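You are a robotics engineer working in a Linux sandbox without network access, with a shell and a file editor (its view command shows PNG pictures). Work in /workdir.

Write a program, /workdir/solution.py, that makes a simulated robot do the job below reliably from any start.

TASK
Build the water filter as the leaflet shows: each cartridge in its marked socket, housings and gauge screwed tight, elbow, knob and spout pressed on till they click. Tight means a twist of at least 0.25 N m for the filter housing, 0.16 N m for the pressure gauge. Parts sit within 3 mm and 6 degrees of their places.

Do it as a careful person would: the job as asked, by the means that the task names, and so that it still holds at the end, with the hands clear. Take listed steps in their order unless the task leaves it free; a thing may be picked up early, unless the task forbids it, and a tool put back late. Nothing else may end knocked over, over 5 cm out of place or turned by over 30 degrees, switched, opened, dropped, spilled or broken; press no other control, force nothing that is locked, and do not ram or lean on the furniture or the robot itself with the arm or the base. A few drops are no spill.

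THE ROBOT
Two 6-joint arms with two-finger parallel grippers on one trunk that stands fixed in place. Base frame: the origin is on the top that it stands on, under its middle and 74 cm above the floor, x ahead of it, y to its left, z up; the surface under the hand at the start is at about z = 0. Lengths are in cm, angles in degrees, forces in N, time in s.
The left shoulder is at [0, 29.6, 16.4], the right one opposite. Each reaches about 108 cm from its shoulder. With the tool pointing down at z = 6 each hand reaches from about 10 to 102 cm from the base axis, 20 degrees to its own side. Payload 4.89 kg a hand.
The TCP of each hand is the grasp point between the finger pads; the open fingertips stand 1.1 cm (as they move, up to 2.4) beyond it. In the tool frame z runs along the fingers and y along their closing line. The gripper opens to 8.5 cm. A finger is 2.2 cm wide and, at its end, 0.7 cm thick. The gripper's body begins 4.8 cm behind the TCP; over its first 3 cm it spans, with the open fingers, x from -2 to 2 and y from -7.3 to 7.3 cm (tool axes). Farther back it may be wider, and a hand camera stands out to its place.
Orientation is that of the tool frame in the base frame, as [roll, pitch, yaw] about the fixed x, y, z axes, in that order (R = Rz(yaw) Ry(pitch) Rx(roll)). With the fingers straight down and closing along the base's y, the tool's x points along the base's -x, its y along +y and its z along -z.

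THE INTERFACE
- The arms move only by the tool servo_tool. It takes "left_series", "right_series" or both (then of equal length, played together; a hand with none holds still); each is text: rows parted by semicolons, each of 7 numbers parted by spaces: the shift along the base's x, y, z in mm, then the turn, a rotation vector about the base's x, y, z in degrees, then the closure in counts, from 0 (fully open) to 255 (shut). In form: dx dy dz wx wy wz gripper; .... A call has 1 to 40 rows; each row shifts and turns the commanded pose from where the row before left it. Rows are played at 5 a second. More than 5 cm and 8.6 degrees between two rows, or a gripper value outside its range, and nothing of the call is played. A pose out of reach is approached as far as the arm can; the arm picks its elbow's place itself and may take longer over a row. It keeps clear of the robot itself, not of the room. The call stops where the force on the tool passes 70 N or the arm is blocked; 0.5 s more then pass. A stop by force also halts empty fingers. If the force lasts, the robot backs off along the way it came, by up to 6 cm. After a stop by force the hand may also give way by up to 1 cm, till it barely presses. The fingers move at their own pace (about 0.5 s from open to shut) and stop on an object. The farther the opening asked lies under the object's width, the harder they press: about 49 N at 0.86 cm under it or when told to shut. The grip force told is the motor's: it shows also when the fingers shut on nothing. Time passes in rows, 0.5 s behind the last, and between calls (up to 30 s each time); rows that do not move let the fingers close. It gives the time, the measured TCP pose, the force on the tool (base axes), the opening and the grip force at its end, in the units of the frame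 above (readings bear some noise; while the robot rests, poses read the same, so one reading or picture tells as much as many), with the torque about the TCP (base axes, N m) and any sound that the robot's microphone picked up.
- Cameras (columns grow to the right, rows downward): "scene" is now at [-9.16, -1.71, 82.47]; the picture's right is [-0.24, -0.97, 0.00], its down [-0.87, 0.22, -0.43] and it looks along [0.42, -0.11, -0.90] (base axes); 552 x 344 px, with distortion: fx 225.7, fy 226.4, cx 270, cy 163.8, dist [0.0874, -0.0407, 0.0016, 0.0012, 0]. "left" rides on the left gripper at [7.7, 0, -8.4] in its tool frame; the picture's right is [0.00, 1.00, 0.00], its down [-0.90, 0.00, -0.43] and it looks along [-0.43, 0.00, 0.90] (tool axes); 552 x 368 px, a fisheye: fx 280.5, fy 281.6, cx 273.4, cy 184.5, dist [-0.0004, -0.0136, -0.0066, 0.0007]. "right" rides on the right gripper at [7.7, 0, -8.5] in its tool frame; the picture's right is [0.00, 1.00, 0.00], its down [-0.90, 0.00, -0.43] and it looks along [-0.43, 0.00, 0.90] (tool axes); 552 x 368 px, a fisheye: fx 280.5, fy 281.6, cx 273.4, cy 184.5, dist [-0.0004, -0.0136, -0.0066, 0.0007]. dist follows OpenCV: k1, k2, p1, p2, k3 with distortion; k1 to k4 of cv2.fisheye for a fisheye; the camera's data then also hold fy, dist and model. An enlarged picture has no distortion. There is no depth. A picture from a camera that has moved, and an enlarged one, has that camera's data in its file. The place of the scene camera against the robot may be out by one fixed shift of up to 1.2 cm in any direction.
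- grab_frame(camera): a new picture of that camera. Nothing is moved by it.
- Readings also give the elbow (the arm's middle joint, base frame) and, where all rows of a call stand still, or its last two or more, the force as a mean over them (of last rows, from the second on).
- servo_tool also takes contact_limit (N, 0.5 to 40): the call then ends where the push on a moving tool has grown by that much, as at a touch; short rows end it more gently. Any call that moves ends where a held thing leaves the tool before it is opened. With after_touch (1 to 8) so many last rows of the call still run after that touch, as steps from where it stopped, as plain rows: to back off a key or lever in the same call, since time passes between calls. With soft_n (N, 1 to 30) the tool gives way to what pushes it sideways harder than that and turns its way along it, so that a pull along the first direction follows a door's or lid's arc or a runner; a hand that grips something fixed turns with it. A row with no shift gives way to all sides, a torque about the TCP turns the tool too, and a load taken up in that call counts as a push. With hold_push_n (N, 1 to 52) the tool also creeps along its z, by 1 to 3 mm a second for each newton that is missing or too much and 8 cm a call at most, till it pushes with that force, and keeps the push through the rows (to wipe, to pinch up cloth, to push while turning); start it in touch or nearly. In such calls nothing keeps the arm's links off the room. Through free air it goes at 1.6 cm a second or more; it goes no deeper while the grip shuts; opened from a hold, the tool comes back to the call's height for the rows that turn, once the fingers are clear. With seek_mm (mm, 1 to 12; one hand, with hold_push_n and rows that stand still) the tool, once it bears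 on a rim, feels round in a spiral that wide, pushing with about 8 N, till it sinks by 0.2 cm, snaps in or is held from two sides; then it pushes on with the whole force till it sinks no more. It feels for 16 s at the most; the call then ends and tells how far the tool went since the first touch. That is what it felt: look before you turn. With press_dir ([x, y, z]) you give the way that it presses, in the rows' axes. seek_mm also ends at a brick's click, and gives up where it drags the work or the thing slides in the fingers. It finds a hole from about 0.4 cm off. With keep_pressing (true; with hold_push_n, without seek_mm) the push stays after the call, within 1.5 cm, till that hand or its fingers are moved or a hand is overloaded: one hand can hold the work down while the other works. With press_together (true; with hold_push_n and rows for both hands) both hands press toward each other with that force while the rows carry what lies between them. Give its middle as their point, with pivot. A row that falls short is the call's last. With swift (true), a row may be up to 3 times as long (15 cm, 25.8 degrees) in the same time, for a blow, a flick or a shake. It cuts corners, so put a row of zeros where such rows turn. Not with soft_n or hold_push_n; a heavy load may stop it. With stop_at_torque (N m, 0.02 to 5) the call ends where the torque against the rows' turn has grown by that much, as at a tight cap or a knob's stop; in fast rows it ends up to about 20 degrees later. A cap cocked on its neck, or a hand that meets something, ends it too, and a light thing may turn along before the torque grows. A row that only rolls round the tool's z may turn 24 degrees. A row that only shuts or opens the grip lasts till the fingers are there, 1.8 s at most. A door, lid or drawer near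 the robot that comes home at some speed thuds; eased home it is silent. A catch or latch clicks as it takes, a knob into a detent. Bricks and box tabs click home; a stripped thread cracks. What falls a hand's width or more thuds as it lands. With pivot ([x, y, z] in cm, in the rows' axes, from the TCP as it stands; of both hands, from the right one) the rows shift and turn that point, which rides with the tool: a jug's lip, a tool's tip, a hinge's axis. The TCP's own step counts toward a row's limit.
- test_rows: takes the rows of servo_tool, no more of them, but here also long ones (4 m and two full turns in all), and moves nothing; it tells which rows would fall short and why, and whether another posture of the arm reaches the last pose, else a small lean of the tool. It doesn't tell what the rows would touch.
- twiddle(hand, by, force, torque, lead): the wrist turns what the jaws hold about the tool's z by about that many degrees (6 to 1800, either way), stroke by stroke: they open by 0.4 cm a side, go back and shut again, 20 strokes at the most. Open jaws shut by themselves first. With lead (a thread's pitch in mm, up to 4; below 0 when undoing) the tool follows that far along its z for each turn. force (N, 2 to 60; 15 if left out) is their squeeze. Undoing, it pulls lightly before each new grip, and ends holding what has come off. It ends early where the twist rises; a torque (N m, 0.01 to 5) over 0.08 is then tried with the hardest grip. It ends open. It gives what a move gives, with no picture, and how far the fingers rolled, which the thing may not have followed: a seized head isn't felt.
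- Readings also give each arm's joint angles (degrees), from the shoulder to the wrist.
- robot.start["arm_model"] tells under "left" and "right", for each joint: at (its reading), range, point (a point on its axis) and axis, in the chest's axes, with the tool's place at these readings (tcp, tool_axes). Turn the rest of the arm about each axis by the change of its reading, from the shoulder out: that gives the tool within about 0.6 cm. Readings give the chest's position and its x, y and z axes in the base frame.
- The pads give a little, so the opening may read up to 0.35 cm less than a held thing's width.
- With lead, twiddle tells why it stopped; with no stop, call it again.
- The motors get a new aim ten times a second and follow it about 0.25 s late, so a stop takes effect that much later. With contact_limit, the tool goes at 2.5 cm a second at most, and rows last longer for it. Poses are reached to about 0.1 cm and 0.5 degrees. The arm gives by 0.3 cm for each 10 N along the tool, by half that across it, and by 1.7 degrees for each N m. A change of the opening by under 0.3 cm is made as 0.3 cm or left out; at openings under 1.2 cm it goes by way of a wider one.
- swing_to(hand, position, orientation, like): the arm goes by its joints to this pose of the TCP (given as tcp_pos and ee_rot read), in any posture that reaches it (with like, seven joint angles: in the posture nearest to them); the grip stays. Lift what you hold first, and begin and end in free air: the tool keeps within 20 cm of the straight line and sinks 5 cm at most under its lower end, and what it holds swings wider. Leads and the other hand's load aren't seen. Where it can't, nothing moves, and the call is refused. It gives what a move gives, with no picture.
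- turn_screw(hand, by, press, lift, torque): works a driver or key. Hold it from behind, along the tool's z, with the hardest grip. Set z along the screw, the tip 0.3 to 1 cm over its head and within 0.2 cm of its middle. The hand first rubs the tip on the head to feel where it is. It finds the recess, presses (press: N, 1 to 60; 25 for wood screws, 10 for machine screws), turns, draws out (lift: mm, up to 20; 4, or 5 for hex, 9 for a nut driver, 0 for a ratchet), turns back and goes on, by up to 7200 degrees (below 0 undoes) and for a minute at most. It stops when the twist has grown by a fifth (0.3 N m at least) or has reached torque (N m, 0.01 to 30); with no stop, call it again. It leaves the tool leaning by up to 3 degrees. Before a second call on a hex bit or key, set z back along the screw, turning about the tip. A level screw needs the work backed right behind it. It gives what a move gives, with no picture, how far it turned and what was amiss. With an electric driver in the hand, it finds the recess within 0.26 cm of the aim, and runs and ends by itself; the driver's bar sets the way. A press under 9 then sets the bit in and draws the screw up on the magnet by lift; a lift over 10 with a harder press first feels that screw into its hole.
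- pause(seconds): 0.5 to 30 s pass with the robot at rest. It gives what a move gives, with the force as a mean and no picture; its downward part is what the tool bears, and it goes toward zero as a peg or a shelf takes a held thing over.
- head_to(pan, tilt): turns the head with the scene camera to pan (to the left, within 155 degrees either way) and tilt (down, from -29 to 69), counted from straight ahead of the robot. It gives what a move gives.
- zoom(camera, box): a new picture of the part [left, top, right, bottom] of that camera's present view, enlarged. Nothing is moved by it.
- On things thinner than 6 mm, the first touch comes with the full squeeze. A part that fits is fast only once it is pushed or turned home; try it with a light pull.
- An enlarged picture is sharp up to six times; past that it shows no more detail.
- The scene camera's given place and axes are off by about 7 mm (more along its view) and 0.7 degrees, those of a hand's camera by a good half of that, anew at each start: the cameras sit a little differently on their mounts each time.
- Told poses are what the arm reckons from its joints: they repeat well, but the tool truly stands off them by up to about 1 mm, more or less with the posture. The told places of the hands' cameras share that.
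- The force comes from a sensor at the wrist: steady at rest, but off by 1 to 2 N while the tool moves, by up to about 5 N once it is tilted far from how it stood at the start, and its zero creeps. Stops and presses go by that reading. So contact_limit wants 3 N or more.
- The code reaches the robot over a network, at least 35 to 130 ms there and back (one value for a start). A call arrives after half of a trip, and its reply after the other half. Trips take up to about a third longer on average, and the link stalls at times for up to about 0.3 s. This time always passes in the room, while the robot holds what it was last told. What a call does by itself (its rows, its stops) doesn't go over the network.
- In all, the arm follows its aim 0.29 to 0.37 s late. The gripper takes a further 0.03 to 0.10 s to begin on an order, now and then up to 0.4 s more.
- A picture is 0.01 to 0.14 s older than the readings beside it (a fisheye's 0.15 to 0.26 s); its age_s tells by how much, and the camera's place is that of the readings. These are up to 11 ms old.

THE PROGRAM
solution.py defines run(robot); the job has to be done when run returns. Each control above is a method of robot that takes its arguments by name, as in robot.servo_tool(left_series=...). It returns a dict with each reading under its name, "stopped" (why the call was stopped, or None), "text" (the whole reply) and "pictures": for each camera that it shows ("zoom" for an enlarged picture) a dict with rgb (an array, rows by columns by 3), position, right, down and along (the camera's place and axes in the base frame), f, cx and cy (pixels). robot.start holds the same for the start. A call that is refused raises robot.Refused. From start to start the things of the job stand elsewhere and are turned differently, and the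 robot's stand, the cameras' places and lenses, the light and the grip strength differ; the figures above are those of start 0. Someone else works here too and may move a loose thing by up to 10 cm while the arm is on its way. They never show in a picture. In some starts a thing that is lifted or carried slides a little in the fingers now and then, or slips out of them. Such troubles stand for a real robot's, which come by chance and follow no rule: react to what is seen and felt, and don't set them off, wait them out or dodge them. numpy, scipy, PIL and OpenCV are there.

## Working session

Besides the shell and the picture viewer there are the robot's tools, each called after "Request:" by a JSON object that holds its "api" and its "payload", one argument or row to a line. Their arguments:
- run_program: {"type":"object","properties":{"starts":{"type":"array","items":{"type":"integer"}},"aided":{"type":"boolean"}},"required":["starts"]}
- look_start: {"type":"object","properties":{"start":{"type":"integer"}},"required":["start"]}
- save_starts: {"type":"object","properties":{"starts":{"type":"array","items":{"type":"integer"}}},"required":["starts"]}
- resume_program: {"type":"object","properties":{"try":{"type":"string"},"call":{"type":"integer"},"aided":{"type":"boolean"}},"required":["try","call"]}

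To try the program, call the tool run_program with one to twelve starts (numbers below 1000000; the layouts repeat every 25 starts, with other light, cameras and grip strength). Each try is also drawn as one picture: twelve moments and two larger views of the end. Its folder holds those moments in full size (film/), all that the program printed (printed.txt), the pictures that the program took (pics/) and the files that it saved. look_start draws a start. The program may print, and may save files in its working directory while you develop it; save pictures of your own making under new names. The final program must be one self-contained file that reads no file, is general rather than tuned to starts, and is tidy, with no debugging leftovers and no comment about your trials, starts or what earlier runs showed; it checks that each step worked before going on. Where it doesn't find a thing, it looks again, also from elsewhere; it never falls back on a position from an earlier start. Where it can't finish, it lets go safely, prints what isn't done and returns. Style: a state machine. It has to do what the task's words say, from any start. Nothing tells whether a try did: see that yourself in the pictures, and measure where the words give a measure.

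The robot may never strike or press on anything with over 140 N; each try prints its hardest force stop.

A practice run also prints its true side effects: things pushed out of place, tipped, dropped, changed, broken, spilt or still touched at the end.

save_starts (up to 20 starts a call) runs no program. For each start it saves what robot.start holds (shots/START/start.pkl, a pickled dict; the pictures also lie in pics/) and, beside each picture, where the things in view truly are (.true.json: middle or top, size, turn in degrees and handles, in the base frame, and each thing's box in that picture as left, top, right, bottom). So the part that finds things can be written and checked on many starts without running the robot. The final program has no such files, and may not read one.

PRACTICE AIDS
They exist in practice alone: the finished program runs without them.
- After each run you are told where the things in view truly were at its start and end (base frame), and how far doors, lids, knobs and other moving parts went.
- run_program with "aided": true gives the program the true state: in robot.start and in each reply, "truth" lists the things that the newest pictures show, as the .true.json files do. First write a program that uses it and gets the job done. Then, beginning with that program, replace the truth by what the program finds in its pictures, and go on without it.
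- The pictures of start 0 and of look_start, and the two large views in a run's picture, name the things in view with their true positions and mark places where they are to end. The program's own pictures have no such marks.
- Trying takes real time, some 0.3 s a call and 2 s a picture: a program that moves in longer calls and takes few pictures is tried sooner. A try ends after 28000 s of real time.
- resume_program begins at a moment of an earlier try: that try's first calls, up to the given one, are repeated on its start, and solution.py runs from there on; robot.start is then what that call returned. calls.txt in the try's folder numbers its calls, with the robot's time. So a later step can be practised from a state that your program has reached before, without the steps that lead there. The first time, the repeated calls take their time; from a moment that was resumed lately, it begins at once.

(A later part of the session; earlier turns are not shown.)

View /tmp/m.png

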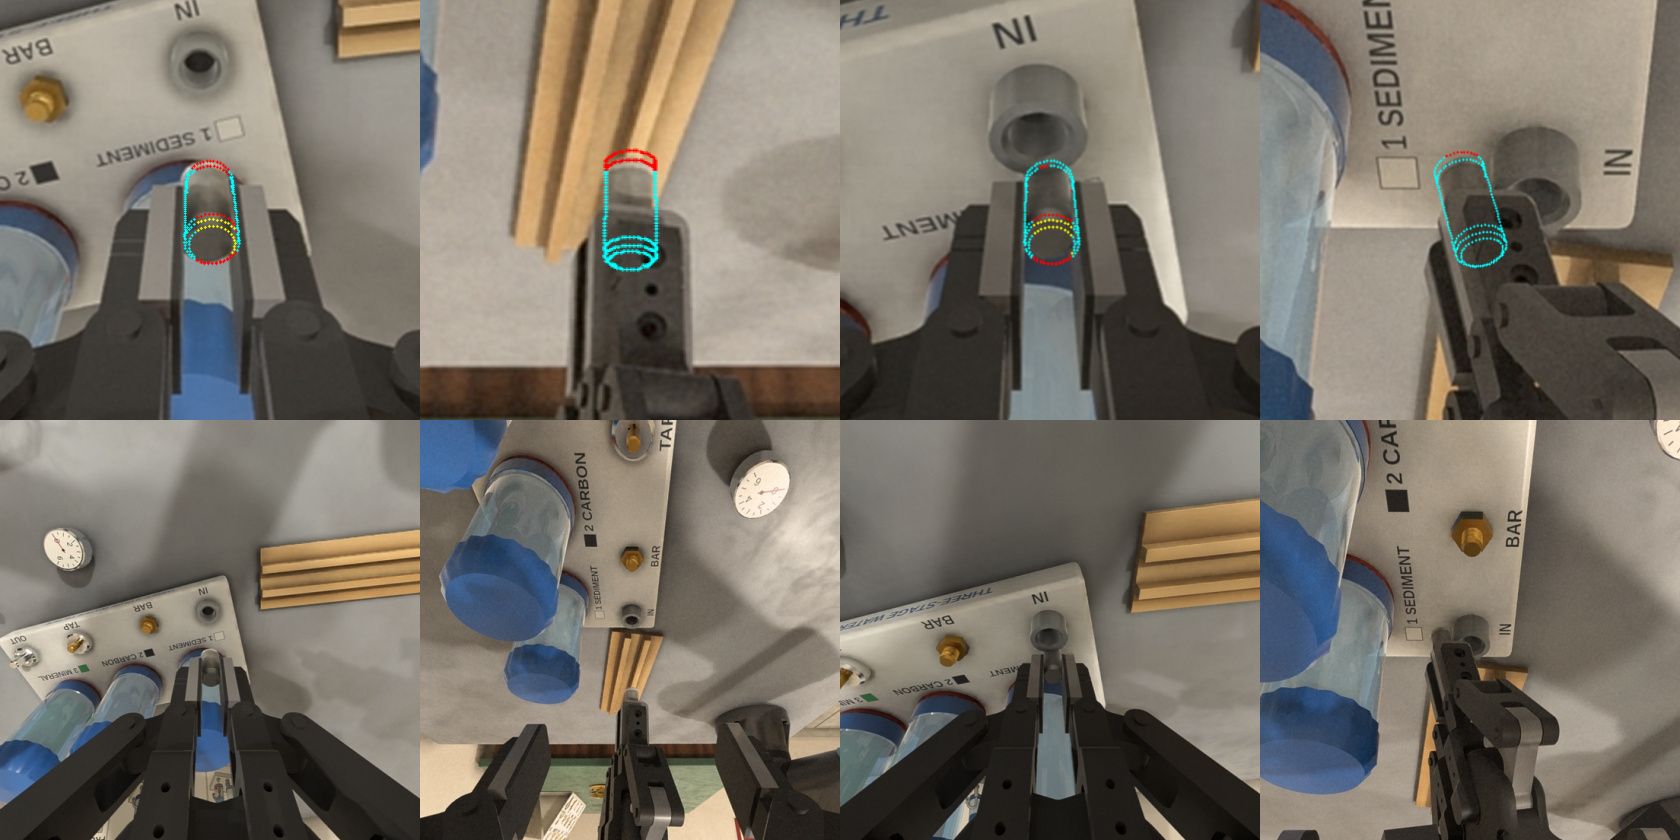

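```bash
cd /workdir; wc -l src/*; cat dev/mk.sh dev/build.sh dev/w.py dev/lg.sh dev/ed.py dev/off.py
```

```text
   101 src/a_geometry.py
   202 src/b_shapes.py
   102 src/b_z_parts.py
   156 src/c_arms.py
   344 src/d_motion.py
   178 src/e_views.py
   211 src/f_match.py
   208 src/g_grips.py
   235 src/h_eyes.py
     8 src/head.py
   454 src/i_job.py
  2199 total
#!/bin/bash
# mk.sh [folder call state] [extra.py]
cd /workdir; dev/build.sh solution.py dev/w.py
if [ -n "$3" ]; then echo "RESUME=('$1',$2,'$3')" >> solution.py; shift 3; fi
[ -n "$1" ] && cat "$1" >> solution.py
python3 -m py_compile solution.py && echo built
#!/bin/bash
# build.sh out extra...
cd /workdir; out=$1; shift
cat src/head.py src/[a-i]_*.py "$@" > $out


# ---- development wrapper: logs, state snapshots, resume ----
import pickle,time,traceback,os,sys,io
RESUME=None
NAMES={'base':'filter base','gasket':'rubber gasket','sediment':'sediment cartridge','carbon':'carbon cartridge','mineral':'mineral cartridge','housing':'filter housing','strainer':'mesh strainer','elbow':'inlet elbow','gauge':'pressure gauge','knob':'tap knob','spout':'swan-neck spout','leaflet':'water filter leaflet','rest':'gasket rest','board':'fittings board'}
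np.set_printoptions(suppress=True,precision=2,linewidth=200)
class Counted:
    def __init__(s,robot,n=0): s._r=robot; s.n=n; s.start=robot.start; s.Refused=robot.Refused; s.pics=0
    def __getattr__(s,k):
        if k.startswith('_'): raise AttributeError(k)
        f=getattr(s._r,k)
        def g(**a):
            s.n+=1; r=f(**a); s.last=r
            if k=='servo_tool': trace(s,a,r)
            return r
        return g
LOG=None
def log(*a): print(*a,file=LOG,flush=True)
def trace(s,a,r):
    h='left' if 'left_series' in a else 'right'; o={k:v for k,v in a.items() if 'series' not in k and k!='press_dir'}
    ex=[x.replace(' the force on the tool changed by as much as was asked; the commanded pose now lies on the row\'s line, as far along as',' touch')[:170] for x in r['text'].split('\n') if not x.startswith(('time:','left_','right_','chest','head pan','left joints','right joints'))]
    log('      #%d %s n%d'%(s.n,h[0],a[h+'_series'].count(';')+1),*['%s=%s'%(k[:6],v) for k,v in o.items()],r[h+'_tcp_pos'],r[h+'_ee_rot'],'F',r[h+'_force'],'T',r[h+'_ft_torque'],'g',r[h+'_finger_gap'],r[h+'_grasp_force'],ex or '')
def err(rig,th):
    c=[t for t in rig.readings.get('truth') or [] if t['name']==NAMES[th.kind]]
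    if not c: return ''
    t=min(c,key=lambda t:norm(t['centre']-th.centre)); return 'err %s'%(th.centre-t['centre'])
def spy(cls,name,show):
    f=getattr(cls,name)
    def g(s,*a,**k):
        pre=show(s,a,None,None); r=f(s,*a,**k); log('   ',name,'#%d'%s.rig.robot.n,show(s,a,r,pre)); return r
    setattr(cls,name,g)
def dd(A,B): a,b=difference(A,B); return '%s %s'%(a,b.round(1))
spy(Eyes,'follow',lambda s,a,r,p: a[0].T.copy() if p is None else '%s %.2f views %d at %s moved %s %s'%(a[0].kind,r,len(a[1]),a[0].centre,dd(p,a[0].T),err(s.rig,a[0])))
spy(Eyes,'weigh_up',lambda s,a,r,p: s.rig.load[a[0]][1].copy() if p is None else '%.2f views %d in-hand change %s foot %s %s'%(r,len(a[1]),dd(p,s.rig.load[a[0]][1]),s.rig.load[a[0]][0].T[:3,3],err(s.rig,s.rig.load[a[0]][0])))
spy(Eyes,'anchor',lambda s,a,r,p: s.base.T.copy() if p is None else '%.2f moved %s nudges %s %s'%(r,dd(p,s.base.T),[str(apply(v.carrier@inv(v.tools[v.camera.name]),s.rig.tool(a[0][0].camera.name)[:3,3]*[1,1,0]+4*EZ)-s.rig.tool(a[0][0].camera.name)[:3,3]*[1,1,0]-4*EZ) for v in a[0]],err(s.rig,s.base)))
spy(Eyes,'calibrate',lambda s,a,r,p: 1 if p is None else '%s %.2f error %s base %s'%(a[0],r,dd(np.eye(4),s.cameras[a[0]].error),a[1].centre))
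spy(Eyes,'seating',lambda s,a,r,p: 1 if p is None else '%s %.2f views %d off %s %s %s'%(a[0].kind,r[0],len(a[1]),r[1],r[2].round(1),err(s.rig,a[0])))
spy(Eyes,'forget',lambda s,a,r,p: 1 if p is None else '%s %s %s'%(a[0].kind,a[0].centre,err(s.rig,a[0])))
spy(Planner,'pick',lambda s,a,r,p: 1 if p is None else r and '%s %s lean %.0f on %s'%(r[0],r[1].way,(25*r[1].cost)**.5,r[3]))
spy(Planner,'meeting',lambda s,a,r,p: 1 if p is None else 'lean %.0f at %s'%((25*r[0].cost)**.5,r[1][:3,3]))
_find=find
def find(kind,*a,**k):
    t=time.process_time(); r=_find(kind,*a,**k); log('    find',kind,['%.2f %s'%(s,apply(T,SHAPES[kind].centre).round(1)) for s,T in r[:5 if KIT[kind]>1 else 3]],'%.0fs'%(time.process_time()-t)); return r
class Pick(pickle.Pickler):
    def persistent_id(s,o):
        if isinstance(o,Counted): return 'robot'
        if isinstance(o,Shape): return ('shape',[k for k,v in SHAPES.items() if v is o][0])
        if isinstance(o,Step): return ('step',STEPS.index(o))
        if isinstance(o,type) and o.__name__ in globals() and globals()[o.__name__] is o: return ('class',o.__name__)
        if isinstance(o,View):
            if not hasattr(o,'file'):
                o.file=os.path.abspath('view_%d_%d.pkl'%(o.call,id(o)%1000))
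                pickle.dump({k:(cv2.imencode('.png',v)[1] if k=='rgb' else v) for k,v in o.__dict__.items() if k not in('camera','logs','colours','edge_distance','range')},open(o.file,'wb'))
            return ('view',os.path.basename(o.file),o.camera)
class Unpick(pickle.Unpickler):
    def persistent_load(s,p):
        if p=='robot': return s.robot
        if p[0]=='view':
            v=View.__new__(View); v.__dict__.update(pickle.load(open([d+'/'+p[1] for d in s.dirs if os.path.exists(d+'/'+p[1])][0],'rb'))); v.rgb=cv2.imdecode(v.rgb,-1); v.camera=p[2]; del v.file; return v
        return {'shape':SHAPES,'step':STEPS,'class':globals()}[p[0]][p[1]]
RECENT=[]
_vinit=View.__init__
def vinit(s,picture,camera): _vinit(s,picture,camera); s.call=camera.rig.robot.n; s.truth=camera.rig.readings.get('truth'); RECENT.append(s)
View.__init__=vinit
def snapshot(job,name):
    keep=job.rig.readings; job.rig.readings={k:v for k,v in keep.items() if k!='pictures'}; job.recent=list(RECENT); RECENT.clear()
    lenses={c:c.lens for c in (*job.eyes.cameras.values(),job.eyes.head)}
    for c,l in lenses.items(): c.lens=dict(l,rgb=np.zeros(l['rgb'].shape[:2]+(0,)))
    Pick(open('state_%d_%s.pkl'%(job.rig.robot.n,name),'wb')).dump(job); job.rig.readings=keep
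def restore(folder,call,name,robot):
    import glob
    d=glob.glob('/workdir/runs/%s*'%folder)[0]; u=Unpick(open(glob.glob('%s/state_%d_%s.pkl'%(d,call,name))[0],'rb')); u.robot=robot; u.dirs=[d]; return u.load()
STATES=[k for k in 'check_shoulders survey next_step locate pick pass_over set_aside carry aim insert strip_down press screw inspect recover search finish give_up make_room refind_base take_stock'.split() if hasattr(Job,k)]
def logged(name):
    f=getattr(Job,name)
    def g(s):
        snapshot(s,name); log('%s #%d t%.0f cpu%.0f %s'%(name.upper(),s.rig.robot.n,s.rig.readings['time'],time.process_time(),s.steps[0].kind if s.steps else ''))
        try: return f(s)
        except BaseException as e:
            log('  !!',repr(e),[(x.name,x.lineno) for x in traceback.extract_tb(e.__traceback__) if x.name!='g']); print('  in',name,'#%d'%s.rig.robot.n)
            try: snapshot(s,'failed')
            except Exception: pass
            raise
    g.__name__=name; setattr(Job,name,g)
for k in STATES: logged(k)
def run(robot):
    global LOG
    LOG=open('log.txt','w')
    if RESUME:
        job=restore(*RESUME[:3],Counted(robot,RESUME[1])); first=getattr(job,RESUME[2]); job.check_shoulders=first; Job.__getstate__=lambda s:{k:v for k,v in s.__dict__.items() if k!='check_shoulders'}
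    else: job=Job(Counted(robot))
    for o,k,v in ((job,'fast',False),(job.eyes,'lost',[])): o.__dict__.setdefault(k,v)
    job.rig.__dict__.setdefault('aims',{h:job.rig.tool(h) for h in HANDS})
    if job.eyes.base:
        for th in job.rig.things: u,_,vt=np.linalg.svd(th.T[:3,:3]); th.T=pose(th.T[:3,3],u@vt)
    if 'before' in globals(): before(job)
    job.run(); print('end #%d t%.0f cpu%.0f left %d'%(job.rig.robot.n,job.rig.readings['time'],time.process_time(),len(job.steps)))
#!/bin/bash
# lg.sh [runprefix] : log without the call trace
d=$(ls -d /workdir/runs/${1}* | tail -1); echo $d; grep -v '^      #' $d/log.txt | cut -c1-${2:-220}
def sub(p,a,b):
    s=open(p).read(); assert s.count(a)==1,(p,a,s.count(a)); open(p,'w').write(s.replace(a,b))
def span(p,a,b,new):
    s=open(p).read(); i=s.index(a); j=s.index(b,i) if b else len(s); open(p,'w').write(s[:i]+new+s[j:])
A,B,P,C,M,V,F,G,H,J=['/workdir/src/'+x for x in 'a_geometry.py b_shapes.py b_z_parts.py c_arms.py d_motion.py e_views.py f_match.py g_grips.py h_eyes.py i_job.py'.split()]
W='/workdir/dev/w.py'
import sys,glob
for f in ['/workdir/src/head.py']+sorted(glob.glob('/workdir/src/[a-i]_*.py'))+['/workdir/dev/w.py']: exec(compile(open(f).read(),f,'exec'))
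LOG=sys.stdout
class Fake:
    n=0; Refused=KeyError
    def __init__(s): s.start=pickle.load(open('/workdir/shots/13/start.pkl','rb'))
def snapshot(*a): pass
def J(folder,call,name): return restore(folder,call,name,Fake())
src=open('/workdir/dev/load.py').read(); exec(src[src.index('def mont'):src.index('def table_colour')])
```

```bash
cd /workdir; cat src/i_job.py
```

```text
# ----------------------------------------------------------------------------
# The job: a state machine. Each state does its part, checks it and gives the next state.
# ----------------------------------------------------------------------------
DOWN = [0, 0, -1]
TRIES = 8  # setbacks within one step before the robot gives up


class Job:
    def __init__(self, robot):
        self.rig = Rig(robot)
        self.eyes = Eyes(self.rig)
        self.planner = Planner(self.rig)
        self.steps = list(STEPS)
        self.setbacks = 0
        self.fast = False  # whether the part of this step was felt or heard to be fast
        self.part = self.hand = self.grip = self.watcher = None
        self.side_views = []
        self.unloaded = np.zeros(3)

    def run(self):
        state = self.check_shoulders
        while state:
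            try:
                state = state()
            except (Setback, self.rig.robot.Refused) as trouble:
                print("setback:", trouble)
                self.setbacks += 1
                state = self.recover if self.setbacks < TRIES else self.give_up

    @property
    def step(self):
        return self.steps[0]

    def loose(self, kind):
        return [thing for thing in self.rig.standing(self.eyes.mounted) if thing.kind == kind]

    # --- getting to know the table ---
    def check_shoulders(self):
        self.rig.floor = UNSEEN_FLOOR
        for hand in HANDS:
            self.eyes.check_shoulder(hand)
        return self.survey

    def survey(self):
        rig, eyes = self.rig, self.eyes
        views = eyes.overview(all_round(24) if self.setbacks else -EZ)
        tall, rig.things = [thing for thing in rig.things if thing.kind in TALL], []
        found = eyes.discover("base", views, TABLE, 1, 0.1)
        eyes.discover("leaflet", views, BACK, 1, 0.0)
        rig.things += tall
        if not found:
            raise Setback("the base isn't to be seen")
        base, rig.floor = found[0][1], TRAVEL_FLOOR + 1
        for hand in HANDS:
            if eyes.calibrate(hand, base, views) < GLIMPSED:
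                raise Setback(f"the {hand} camera doesn't make out the base")
        eyes.base, rig.things, rig.floor = base, [base], TRAVEL_FLOOR
        found = eyes.discover("leaflet", views, BACK, 1, 0.0)
        for kind, count in eyes.missing().items():
            found += eyes.discover(kind, views, TABLE, count, 0.1)
        for score, thing in found:
            if score < SEEN and thing.kind not in FURNITURE and not eyes.examine(thing):
                eyes.forget(thing)
        return self.next_step

    def search(self):
        """Looks for all that isn't accounted for: round where it was, then all over the table."""
        eyes = self.eyes
        for views, spots in eyes.sweeps():
            eyes.take_stock(views)
            for kind, count in eyes.missing().items():
                eyes.discover(kind, views, spots, count, 0.4 if kind in FURNITURE else 0.2, searching=True)
            if not eyes.missing():
                break
        eyes.lost.clear()
        if not self.loose(self.step.kind):
            print(f"no {self.step.kind} is to be found")
            return self.give_up
        return self.next_step

    # --- fetching a part ---
    def next_step(self):
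        self.part, self.fast = None, False
        if not self.steps:
            return self.finish
        if self.eyes.lost or not self.loose(self.step.kind):
            return self.search
        self.part = min(self.loose(self.step.kind), key=lambda thing: norm(thing.centre - self.eyes.base.centre))
        return self.locate

    def locate(self):
        self.side_views = self.eyes.examine(self.part)
        if not self.side_views:
            raise Setback(f"the {self.part.kind} isn't where it was")
        return self.pick

    def pick(self):
        rig, part = self.rig, self.part
        choice = self.planner.pick(part, self.step, self.eyes.base)
        if not choice:
            raise Setback(f"neither hand can take the {part.kind}")
        self.hand, self.grip, part.T, leads_on = choice
        hand, away = self.hand, -(part.T @ self.grip.T)[:3, 2]
        rig.jaws(hand, self.grip.opening)
        rig.approach(hand, part.T @ self.grip.T, away)
        rig.feel(hand, shifted(part.T @ self.grip.T, 5 * away))
        view = self.eyes.cameras[hand].view(part.centre, 2 * part.shape.reach + 4)
        if self.eyes.follow(part, [view], 0.4) < SEEN or self.eyes.follow(part, self.side_views + [view], 0.3) < SEEN:
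            raise Setback(f"the {part.kind} isn't where it was")
        self.grasp(hand, self.grip)
        rig.hold(hand, part)
        if rig.feel(hand, shifted(rig.tool(hand), 2 * EZ), 0.4, 7):
            self.let_go()
            raise Setback(f"the {part.kind} is stuck")
        rig.withdraw(hand, unit(away + EZ))
        return self.onward() if leads_on else self.set_aside

    def onward(self):
        return self.carry if self.grip.way == "top" and self.mount_plan()[0] < np.inf else self.pass_over

    def grasp(self, hand, grip):
        """Feels its way in to the part from close by, and shuts on it."""
        rig, goal = self.rig, self.part.T @ grip.T
        inward, self.unloaded = goal[:3, 2], rig.force(hand)
        deeper = 0.3 * (self.part.kind == "gasket")  # down to what it lies on
        touched = rig.line(hand, shifted(goal, -3.5 * inward), 0.5)["stopped"] or rig.feel(hand, shifted(goal, -inward), 0.4, 4)
        touched = touched or rig.feel(hand, shifted(goal, deeper * inward), 0.1, 3.5)
        if touched:
            rig.ease(hand, self.unloaded)
        if (goal - rig.tool(hand))[:3, 3] @ inward > 0.3:
            raise Setback(f"the {hand} hand met something on its way to the {self.part.kind}")
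        rig.jaws(hand, grip.squeeze)
        if not -0.35 < rig.gap(hand) - grip.width < 0.35 or rig.gap(hand) < grip.squeeze + 0.15:
            raise Setback(f"the {hand} hand has no proper hold on the {self.part.kind}")

    def mount_plan(self):
        in_hand = self.rig.load[self.hand][1]
        return self.planner.mount(self.hand, self.part, inv(in_hand), self.grip.opening, self.step, self.eyes.base)

    def pass_over(self):
        rig, eyes, part = self.rig, self.eyes, self.part
        giver, taker = self.hand, OTHER[self.hand]
        taken, place = self.planner.meeting(giver, self.grip, self.step, eyes.base)
        rig.make_way(giver, rig.arms[giver].solve(place @ inv(rig.load[giver][1])))
        rig.travel(giver, place @ inv(rig.load[giver][1]))
        rig.jaws(taker, taken.opening)
        rig.travel(taker, part.T @ taken.T @ pose(-8 * EZ))
        for spread, back in ((0.8, 4.5), (0.3, 3.5)):
            views = [camera.view(part.centre, 2 * part.shape.reach + 4) for camera in eyes.cameras.values()]
            if eyes.weigh_up(giver, views, spread) < GLIMPSED:
                raise Setback(f"the {part.kind} doesn't show in the {giver} hand")
            rig.line(taker, part.T @ taken.T @ pose(-back * EZ), 1.0)
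        self.grasp(taker, taken)
        rig.load[giver] = None
        rig.hold(taker, part)
        rig.jaws(giver, self.grip.opening)
        self.hand, self.grip = taker, taken
        rig.line(giver, rig.tool(giver) @ pose(-9 * EZ), 1.0)
        return self.carry

    def set_aside(self):
        """Puts the part down on open table, to be taken afresh."""
        rig, hand, part = self.rig, self.hand, self.part
        place = self.planner.resting_place(hand, self.grip.opening)
        goal = place @ inv(rig.load[hand][1])
        rig.approach(hand, shifted(goal, 0.5 * EZ), EZ)
        self.unloaded = rig.force(hand)
        if not rig.feel(hand, shifted(goal, 1.5 * EZ)):
            rig.feel(hand, shifted(goal, -1.5 * EZ), 0.2, 3.5)
        self.let_go()
        part.T = rested(part.kind, part.T, [])
        rig.withdraw(hand, -rig.tool(hand)[:3, 2], 4.0)
        return self.next_step

    # --- mounting it ---
    def over_seat(self, height):
        """The tool's pose at which the held part stands straight over its seat, with its foot at a height."""
        seat = self.step.seat(self.eyes.base, height)
        if self.part.shape.round:
            seat[:3, :3] = rot_between(self.part.T[:3, 2], EZ) @ self.part.T[:3, :3]
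        return seat @ inv(self.rig.load[self.hand][1])

    def carry(self):
        rig, eyes, hand, step = self.rig, self.eyes, self.hand, self.step
        cost, spin = self.mount_plan()
        if cost == np.inf:
            raise Setback(f"the {hand} hand can't bring the {self.part.kind} to its seat")
        low = step.seat(eyes.base, step.rim + 1) @ spin @ inv(rig.load[hand][1])
        rig.approach(hand, low, EZ)
        self.watch([rig.joints(hand), rig.arms[hand].solve(low)])
        return self.aim

    def watch(self, others):
        """Brings the free hand's camera to where it sees the seat from the side, clear of the working arm's postures."""
        eyes, step = self.eyes, self.step
        own_side = yaw_of(self.rig.tool(self.hand)[:3, 0]) + 180
        wanted = [sight_line(own_side + turn, 55) for turn in (70, -70, 110, -110)]
        port = step.seat(eyes.base, step.rim + 0.5)[:3, 3]
        self.watcher = eyes.station(port, 24, wanted, (OTHER[self.hand],), skip=[eyes.base, *self.under()], others=others)

    def under(self):
        """The parts that are already in the seat of this step."""
        seat = self.step.seat(self.eyes.base, 0)[:2, 3]
        return [thing for thing in self.eyes.mounted if norm(thing.T[:2, 3] - seat) < 1]

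    def seat_views(self):
        seat = self.step.seat(self.eyes.base, self.step.home)[:3, 3]
        size = max(22, 2 * norm(self.part.centre - seat) + 12)
        cameras = [self.eyes.cameras[self.hand]] + [self.watcher] * bool(self.watcher)
        return [camera.view((seat + self.part.centre) / 2, size) for camera in cameras]

    def sight(self, spread):
        """Measures how the held part stands to the base."""
        views = self.seat_views()
        if self.eyes.anchor(views, spread) < GLIMPSED:
            raise Setback("the base isn't where it was")
        if self.eyes.weigh_up(self.hand, views, spread) < GLIMPSED:
            raise Setback(f"the {self.part.kind} doesn't show in the {self.hand} hand")

    def aim(self):
        rig, hand = self.rig, self.hand
        self.sight(0.9)
        rig.line(hand, self.over_seat(self.part.T[2, 3]), 1.0)
        for _ in range(4):
            goal = self.over_seat(self.step.rim + 1)
            if rig.feel(hand, goal):
                raise Setback(f"the {self.part.kind} met something above its seat")
            rig.settle(hand, goal)
            self.sight(0.3)
            shift, turn = difference(self.part.T, self.over_seat(self.part.T[2, 3]) @ rig.load[hand][1])
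            if norm(shift) < 0.2 and norm(turn) < 3:
                rig.settle(hand, self.over_seat(self.step.rim + 0.6))
                return self.insert
        raise Setback(f"the {self.part.kind} won't stay over its seat")

    def push(self, newtons, count=6, **options):
        return self.rig.stand(self.hand, count, hold_push_n=newtons, press_dir=DOWN, **options)

    def let_go(self):
        rig = self.rig
        rig.ease(self.hand, self.unloaded)
        rig.load[self.hand] = None
        rig.jaws(self.hand, max(self.grip.width + 1.0, 1.6))

    def insert(self):
        rig, hand, step = self.rig, self.hand, self.step
        self.unloaded, clicks = rig.force(hand), rig.clicks
        rig.feel(hand, self.over_seat(step.home - 0.2), 0.12, 3.5)
        if step.fastening != "strip down":
            self.push(9)
        if self.part.T[2, 3] > step.entered:
            raise Setback(f"the {self.part.kind} doesn't go into its seat")
        if step.fastening == "screw":
            self.start_thread()
        elif step.fastening != "strip down":
            for newtons in (22, 35, 50)[:3 if step.kind == "spout" else 2]:
                if rig.clicks == clicks:
                    self.push(newtons)
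        self.let_go()
        self.eyes.mounted.append(self.part)
        self.clear_of_part()
        self.fast = step.fastening == "click" and rig.clicks > clicks
        return self.inspect if self.fast else self.fastening()

    def fastening(self):
        return {"strip down": self.strip_down, "screw": self.screw}.get(self.step.fastening, self.press)

    def start_thread(self):
        """Gives the part its first turn in the grip that brought it."""
        rig, hand = self.rig, self.hand
        poses = np.array([turned(rig.tool(hand), -5 * k * EZ, self.part.T[:3, 3]) for k in range(1, 19)])
        Q = rig.arms[hand].solve(poses)
        rig.make_way(hand, Q)
        good = (rig.room(hand, Q, self.grip.opening, None, [self.part]) > 0.4) & (np.abs(Q[:, 5] - rig.joints(hand)[5]) < 120)
        if good[0]:
            rig.play(hand, list(poses[:int(np.cumprod(good).sum())]), hold_push_n=9, press_dir=DOWN)

    def stand_over(self, height, gap):
        """The hand, its poses all round and their costs for working on the part from straight above."""
        point = self.step.seat(self.eyes.base, height + fingertip(gap))[:3, 3]
        self.hand, poses, costs = self.planner.upright(point, gap, (self.hand, OTHER[self.hand]), [self.part, self.eyes.base])
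        return poses, costs + np.abs(self.rig.arms[self.hand].solve(poses)[:, 5] - self.rig.joints(self.hand)[5]) / 10

    def come_down(self, goal, gap, above):
        """Brings the empty hand, at an opening, to a little above a pose."""
        rig, hand = self.rig, self.hand
        rig.jaws(hand, gap)
        rig.travel(hand, shifted(goal, above * EZ))
        rig.settle(hand, shifted(goal, above * EZ))
        self.unloaded = rig.force(hand)

    def clear_of_part(self):
        """Draws the open hand straight back, till its fingers are above the part."""
        rig, hand = self.rig, self.hand
        top = apply(self.part.T, self.part.shape.skin)[:, 2].max()
        away = -rig.tool(hand)[:3, 2]
        rig.line(hand, shifted(rig.tool(hand), max(top + 4.5 - rig.tool(hand)[2, 3], 0) / away[2] * away), 1.0)

    def strip_down(self):
        """Strips the gasket down its collar with the fingertips, from two sides."""
        rig = self.rig
        poses, costs = self.stand_over(self.step.home + 0.5, 5.0)
        first = int(np.argmin(np.nan_to_num(costs + np.roll(costs, -6), nan=np.inf)))
        for goal in (poses[first], poses[(first + 6) % 24]):
            self.come_down(goal, 5.05, 2.2)
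            rig.feel(self.hand, shifted(goal, -0.4 * EZ), 0.2, 12)
            high = rig.tool(self.hand)[2, 3] - goal[2, 3]
            rig.ease(self.hand, self.unloaded)
            rig.line(self.hand, shifted(goal, 2.5 * EZ), 1.0)
            if high > 0.3:
                raise Setback("the gasket doesn't go down its collar")
        self.fast = True
        return self.inspect

    def press(self):
        """Presses the part home with the shut fingertips."""
        rig, clicks = self.rig, self.rig.clicks
        top = self.step.home + self.part.shape.skin[:, 2].max()
        poses, costs = self.stand_over(top, 0.0)
        goal = poses[np.nanargmin(costs)]
        self.come_down(goal, 0.0, self.step.rim - self.step.home + 0.6)
        rig.feel(self.hand, shifted(goal, -0.3 * EZ), 0.2, 4)
        self.push(50, 8)
        high = rig.tool(self.hand)[2, 3] - goal[2, 3]
        rig.ease(self.hand, self.unloaded)
        rig.line(self.hand, shifted(goal, 2.5 * EZ), 1.0)
        if high > 0.25 and rig.clicks == clicks:
            raise Setback(f"the {self.part.kind} doesn't go home")
        self.fast = True
        return self.inspect

    def screw(self):
        """Turns the part stroke by stroke in a light grip, which slips before the thread can strip, till it is tight."""
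        rig, step = self.rig, self.step
        width, height, depth = HOLDS[step.kind]["top"]
        poses, costs = self.stand_over(step.home + height - depth + 0.2, width + 1.0)
        hand, rolls = self.hand, self.rig.arms[self.hand].solve(poses)[:, 5]
        runs = [np.cumprod([np.isfinite(costs[k - j]) and abs(rolls[k - j] - rolls[k]) < 170 for j in range(11)]).sum()
                for k in range(24)]
        first = int(np.argmax(runs - np.nan_to_num(costs) / 1000))
        start, stroke = poses[first], 15 * (runs[first] - 1)
        if stroke < 30:
            raise Setback(f"there is no room to turn the {step.kind}")
        rig.make_way(hand, rig.arms[hand].solve(poses[first - np.arange(runs[first])]))
        self.come_down(start, width + 1.0, 4.0)
        if rig.feel(hand, start, 0.4):
            raise Setback(f"the {hand} hand met something on its way to the {step.kind}")
        free = rig.torque(hand)[2]
        for _ in range(int(2200 / stroke)):
            rig.jaws(hand, width - 0.3)
            T = rig.aims[hand]
            turn = [turned(shifted(T, -0.1 * k / stroke * EZ), -k * EZ) for k in np.arange(7.5, stroke + 1, 7.5)]
            if rig.play(hand, turn, stop_at_torque=0.8 * step.tight)["stopped"]:
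                self.fast = self.tighten(free, turn[-1])
            else:  # a hand that is off the part's axis is dragged round it
                orbit = (rot(-stroke * EZ) - np.eye(3))[:2, :2]
                off = np.linalg.solve(orbit, (rig.tool(hand) - T)[:2, 3]) * min(stroke / 150, 1) ** 2
                start, rig.aims[hand] = shifted(start, -np.append(off, 0).clip(-0.1, 0.1)), turn[-1]
            rig.play(hand, [width + 1.0] + ([] if self.fast else between(rig.aims[hand], start, int(stroke / 22) + 1)))
            if self.fast:
                self.clear_of_part()
                return self.inspect
            rig.settle(hand, start)
        raise Setback(f"the {step.kind} doesn't come tight")

    def tighten(self, free, limit):
        """Creeps on in a firm grip till the twist is well over what is asked. Tells whether it got there."""
        rig, hand = self.rig, self.hand
        rig.jaws(hand, HOLDS[self.step.kind]["top"][0] - 1.0)
        for _ in range(16):
            rig.play(hand, [turned(rig.aims[hand], -1.2 * EZ)])
            if rig.torque(hand)[2] - free > 1.5 * self.step.tight:
                return True
            if difference(rig.tool(hand), limit)[1][2] > 8:
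                break
        return False

    def inspect(self):
        """Looks how the part sits in its place."""
        rig, eyes, step, part = self.rig, self.eyes, self.step, self.part
        rig.withdraw(self.hand, EZ)
        self.watch([rig.joints(self.hand)])
        part.T = step.seat(eyes.base, step.home)
        views = self.seat_views()
        if eyes.anchor(views, 0.5) < GLIMPSED:
            raise Setback("the base isn't where it was")
        score, shift, turn = eyes.seating(part, views)
        if score < GLIMPSED or norm(shift[:2]) > 0.6:
            eyes.forget(part)
            raise Setback(f"the {part.kind} isn't in its seat")
        if not self.fast:
            return self.fastening()
        if shift[2] > 0.3 or norm(turn) > 5:
            self.fast = False
            raise Setback(f"the {part.kind} doesn't sit right")
        self.steps.pop(0)
        self.setbacks = 0
        return self.next_step

    # --- when something has gone wrong ---
    def free(self, hand):
        """Gets a hand out into free air; it lets go of a part that is stuck."""
        rig = self.rig
        if rig.load[hand] and abs(rig.gap(hand) - self.grip.width) > 0.4:
            rig.load[hand] = None
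        if rig.room(hand, rig.joints(hand), floor=rig.floor, margin=-100)[0] > TRAVEL_ROOM:
            return
        if rig.load[hand] and rig.feel(hand, shifted(rig.tool(hand), 2 * EZ), 0.3, 8):
            self.let_go()
        if not rig.load[hand]:
            rig.jaws(hand, rig.gap(hand) + 1.0)
            rig.withdraw(hand, -rig.tool(hand)[:3, 2])
        rig.withdraw(hand, EZ)

    def recover(self):
        """Frees the hands, looks how things stand and takes up the step again from there."""
        rig, eyes, part = self.rig, self.eyes, self.part
        for hand in sorted(HANDS, key=lambda hand: bool(rig.load[hand])):
            self.free(hand)
        if not eyes.base:
            return self.survey
        held = any(rig.load.values())
        at_seat = part in rig.things and norm((part.T - self.step.seat(eyes.base, 0))[:2, 3]) < 1
        if part in rig.things and not held and not at_seat:
            eyes.forget(part)
        if (held or at_seat) and not eyes.refind_base():
            raise Setback("the base isn't to be seen")
        if held:
            return self.onward() if self.setbacks % 3 else self.set_aside
        if at_seat and part not in eyes.mounted:
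            eyes.mounted.append(part)
        return self.inspect if at_seat else self.next_step

    def give_up(self):
        """Puts down what is held, clears the hands away and tells what is left undone."""
        for action in (*[functools.partial(self.free, hand) for hand in HANDS], self.set_aside, self.finish):
            try:
                if action != self.set_aside or any(self.rig.load.values()):
                    action()
            except (Setback, self.rig.robot.Refused) as trouble:
                print("setback:", trouble)
        print("not done:", ", ".join(step.kind for step in self.steps))
        return None

    def finish(self):
        for hand in HANDS:
            self.rig.travel(hand, self.rig.parks(hand)[0], polite=True)
        return None


def run(robot):
    Job(robot).run()
```

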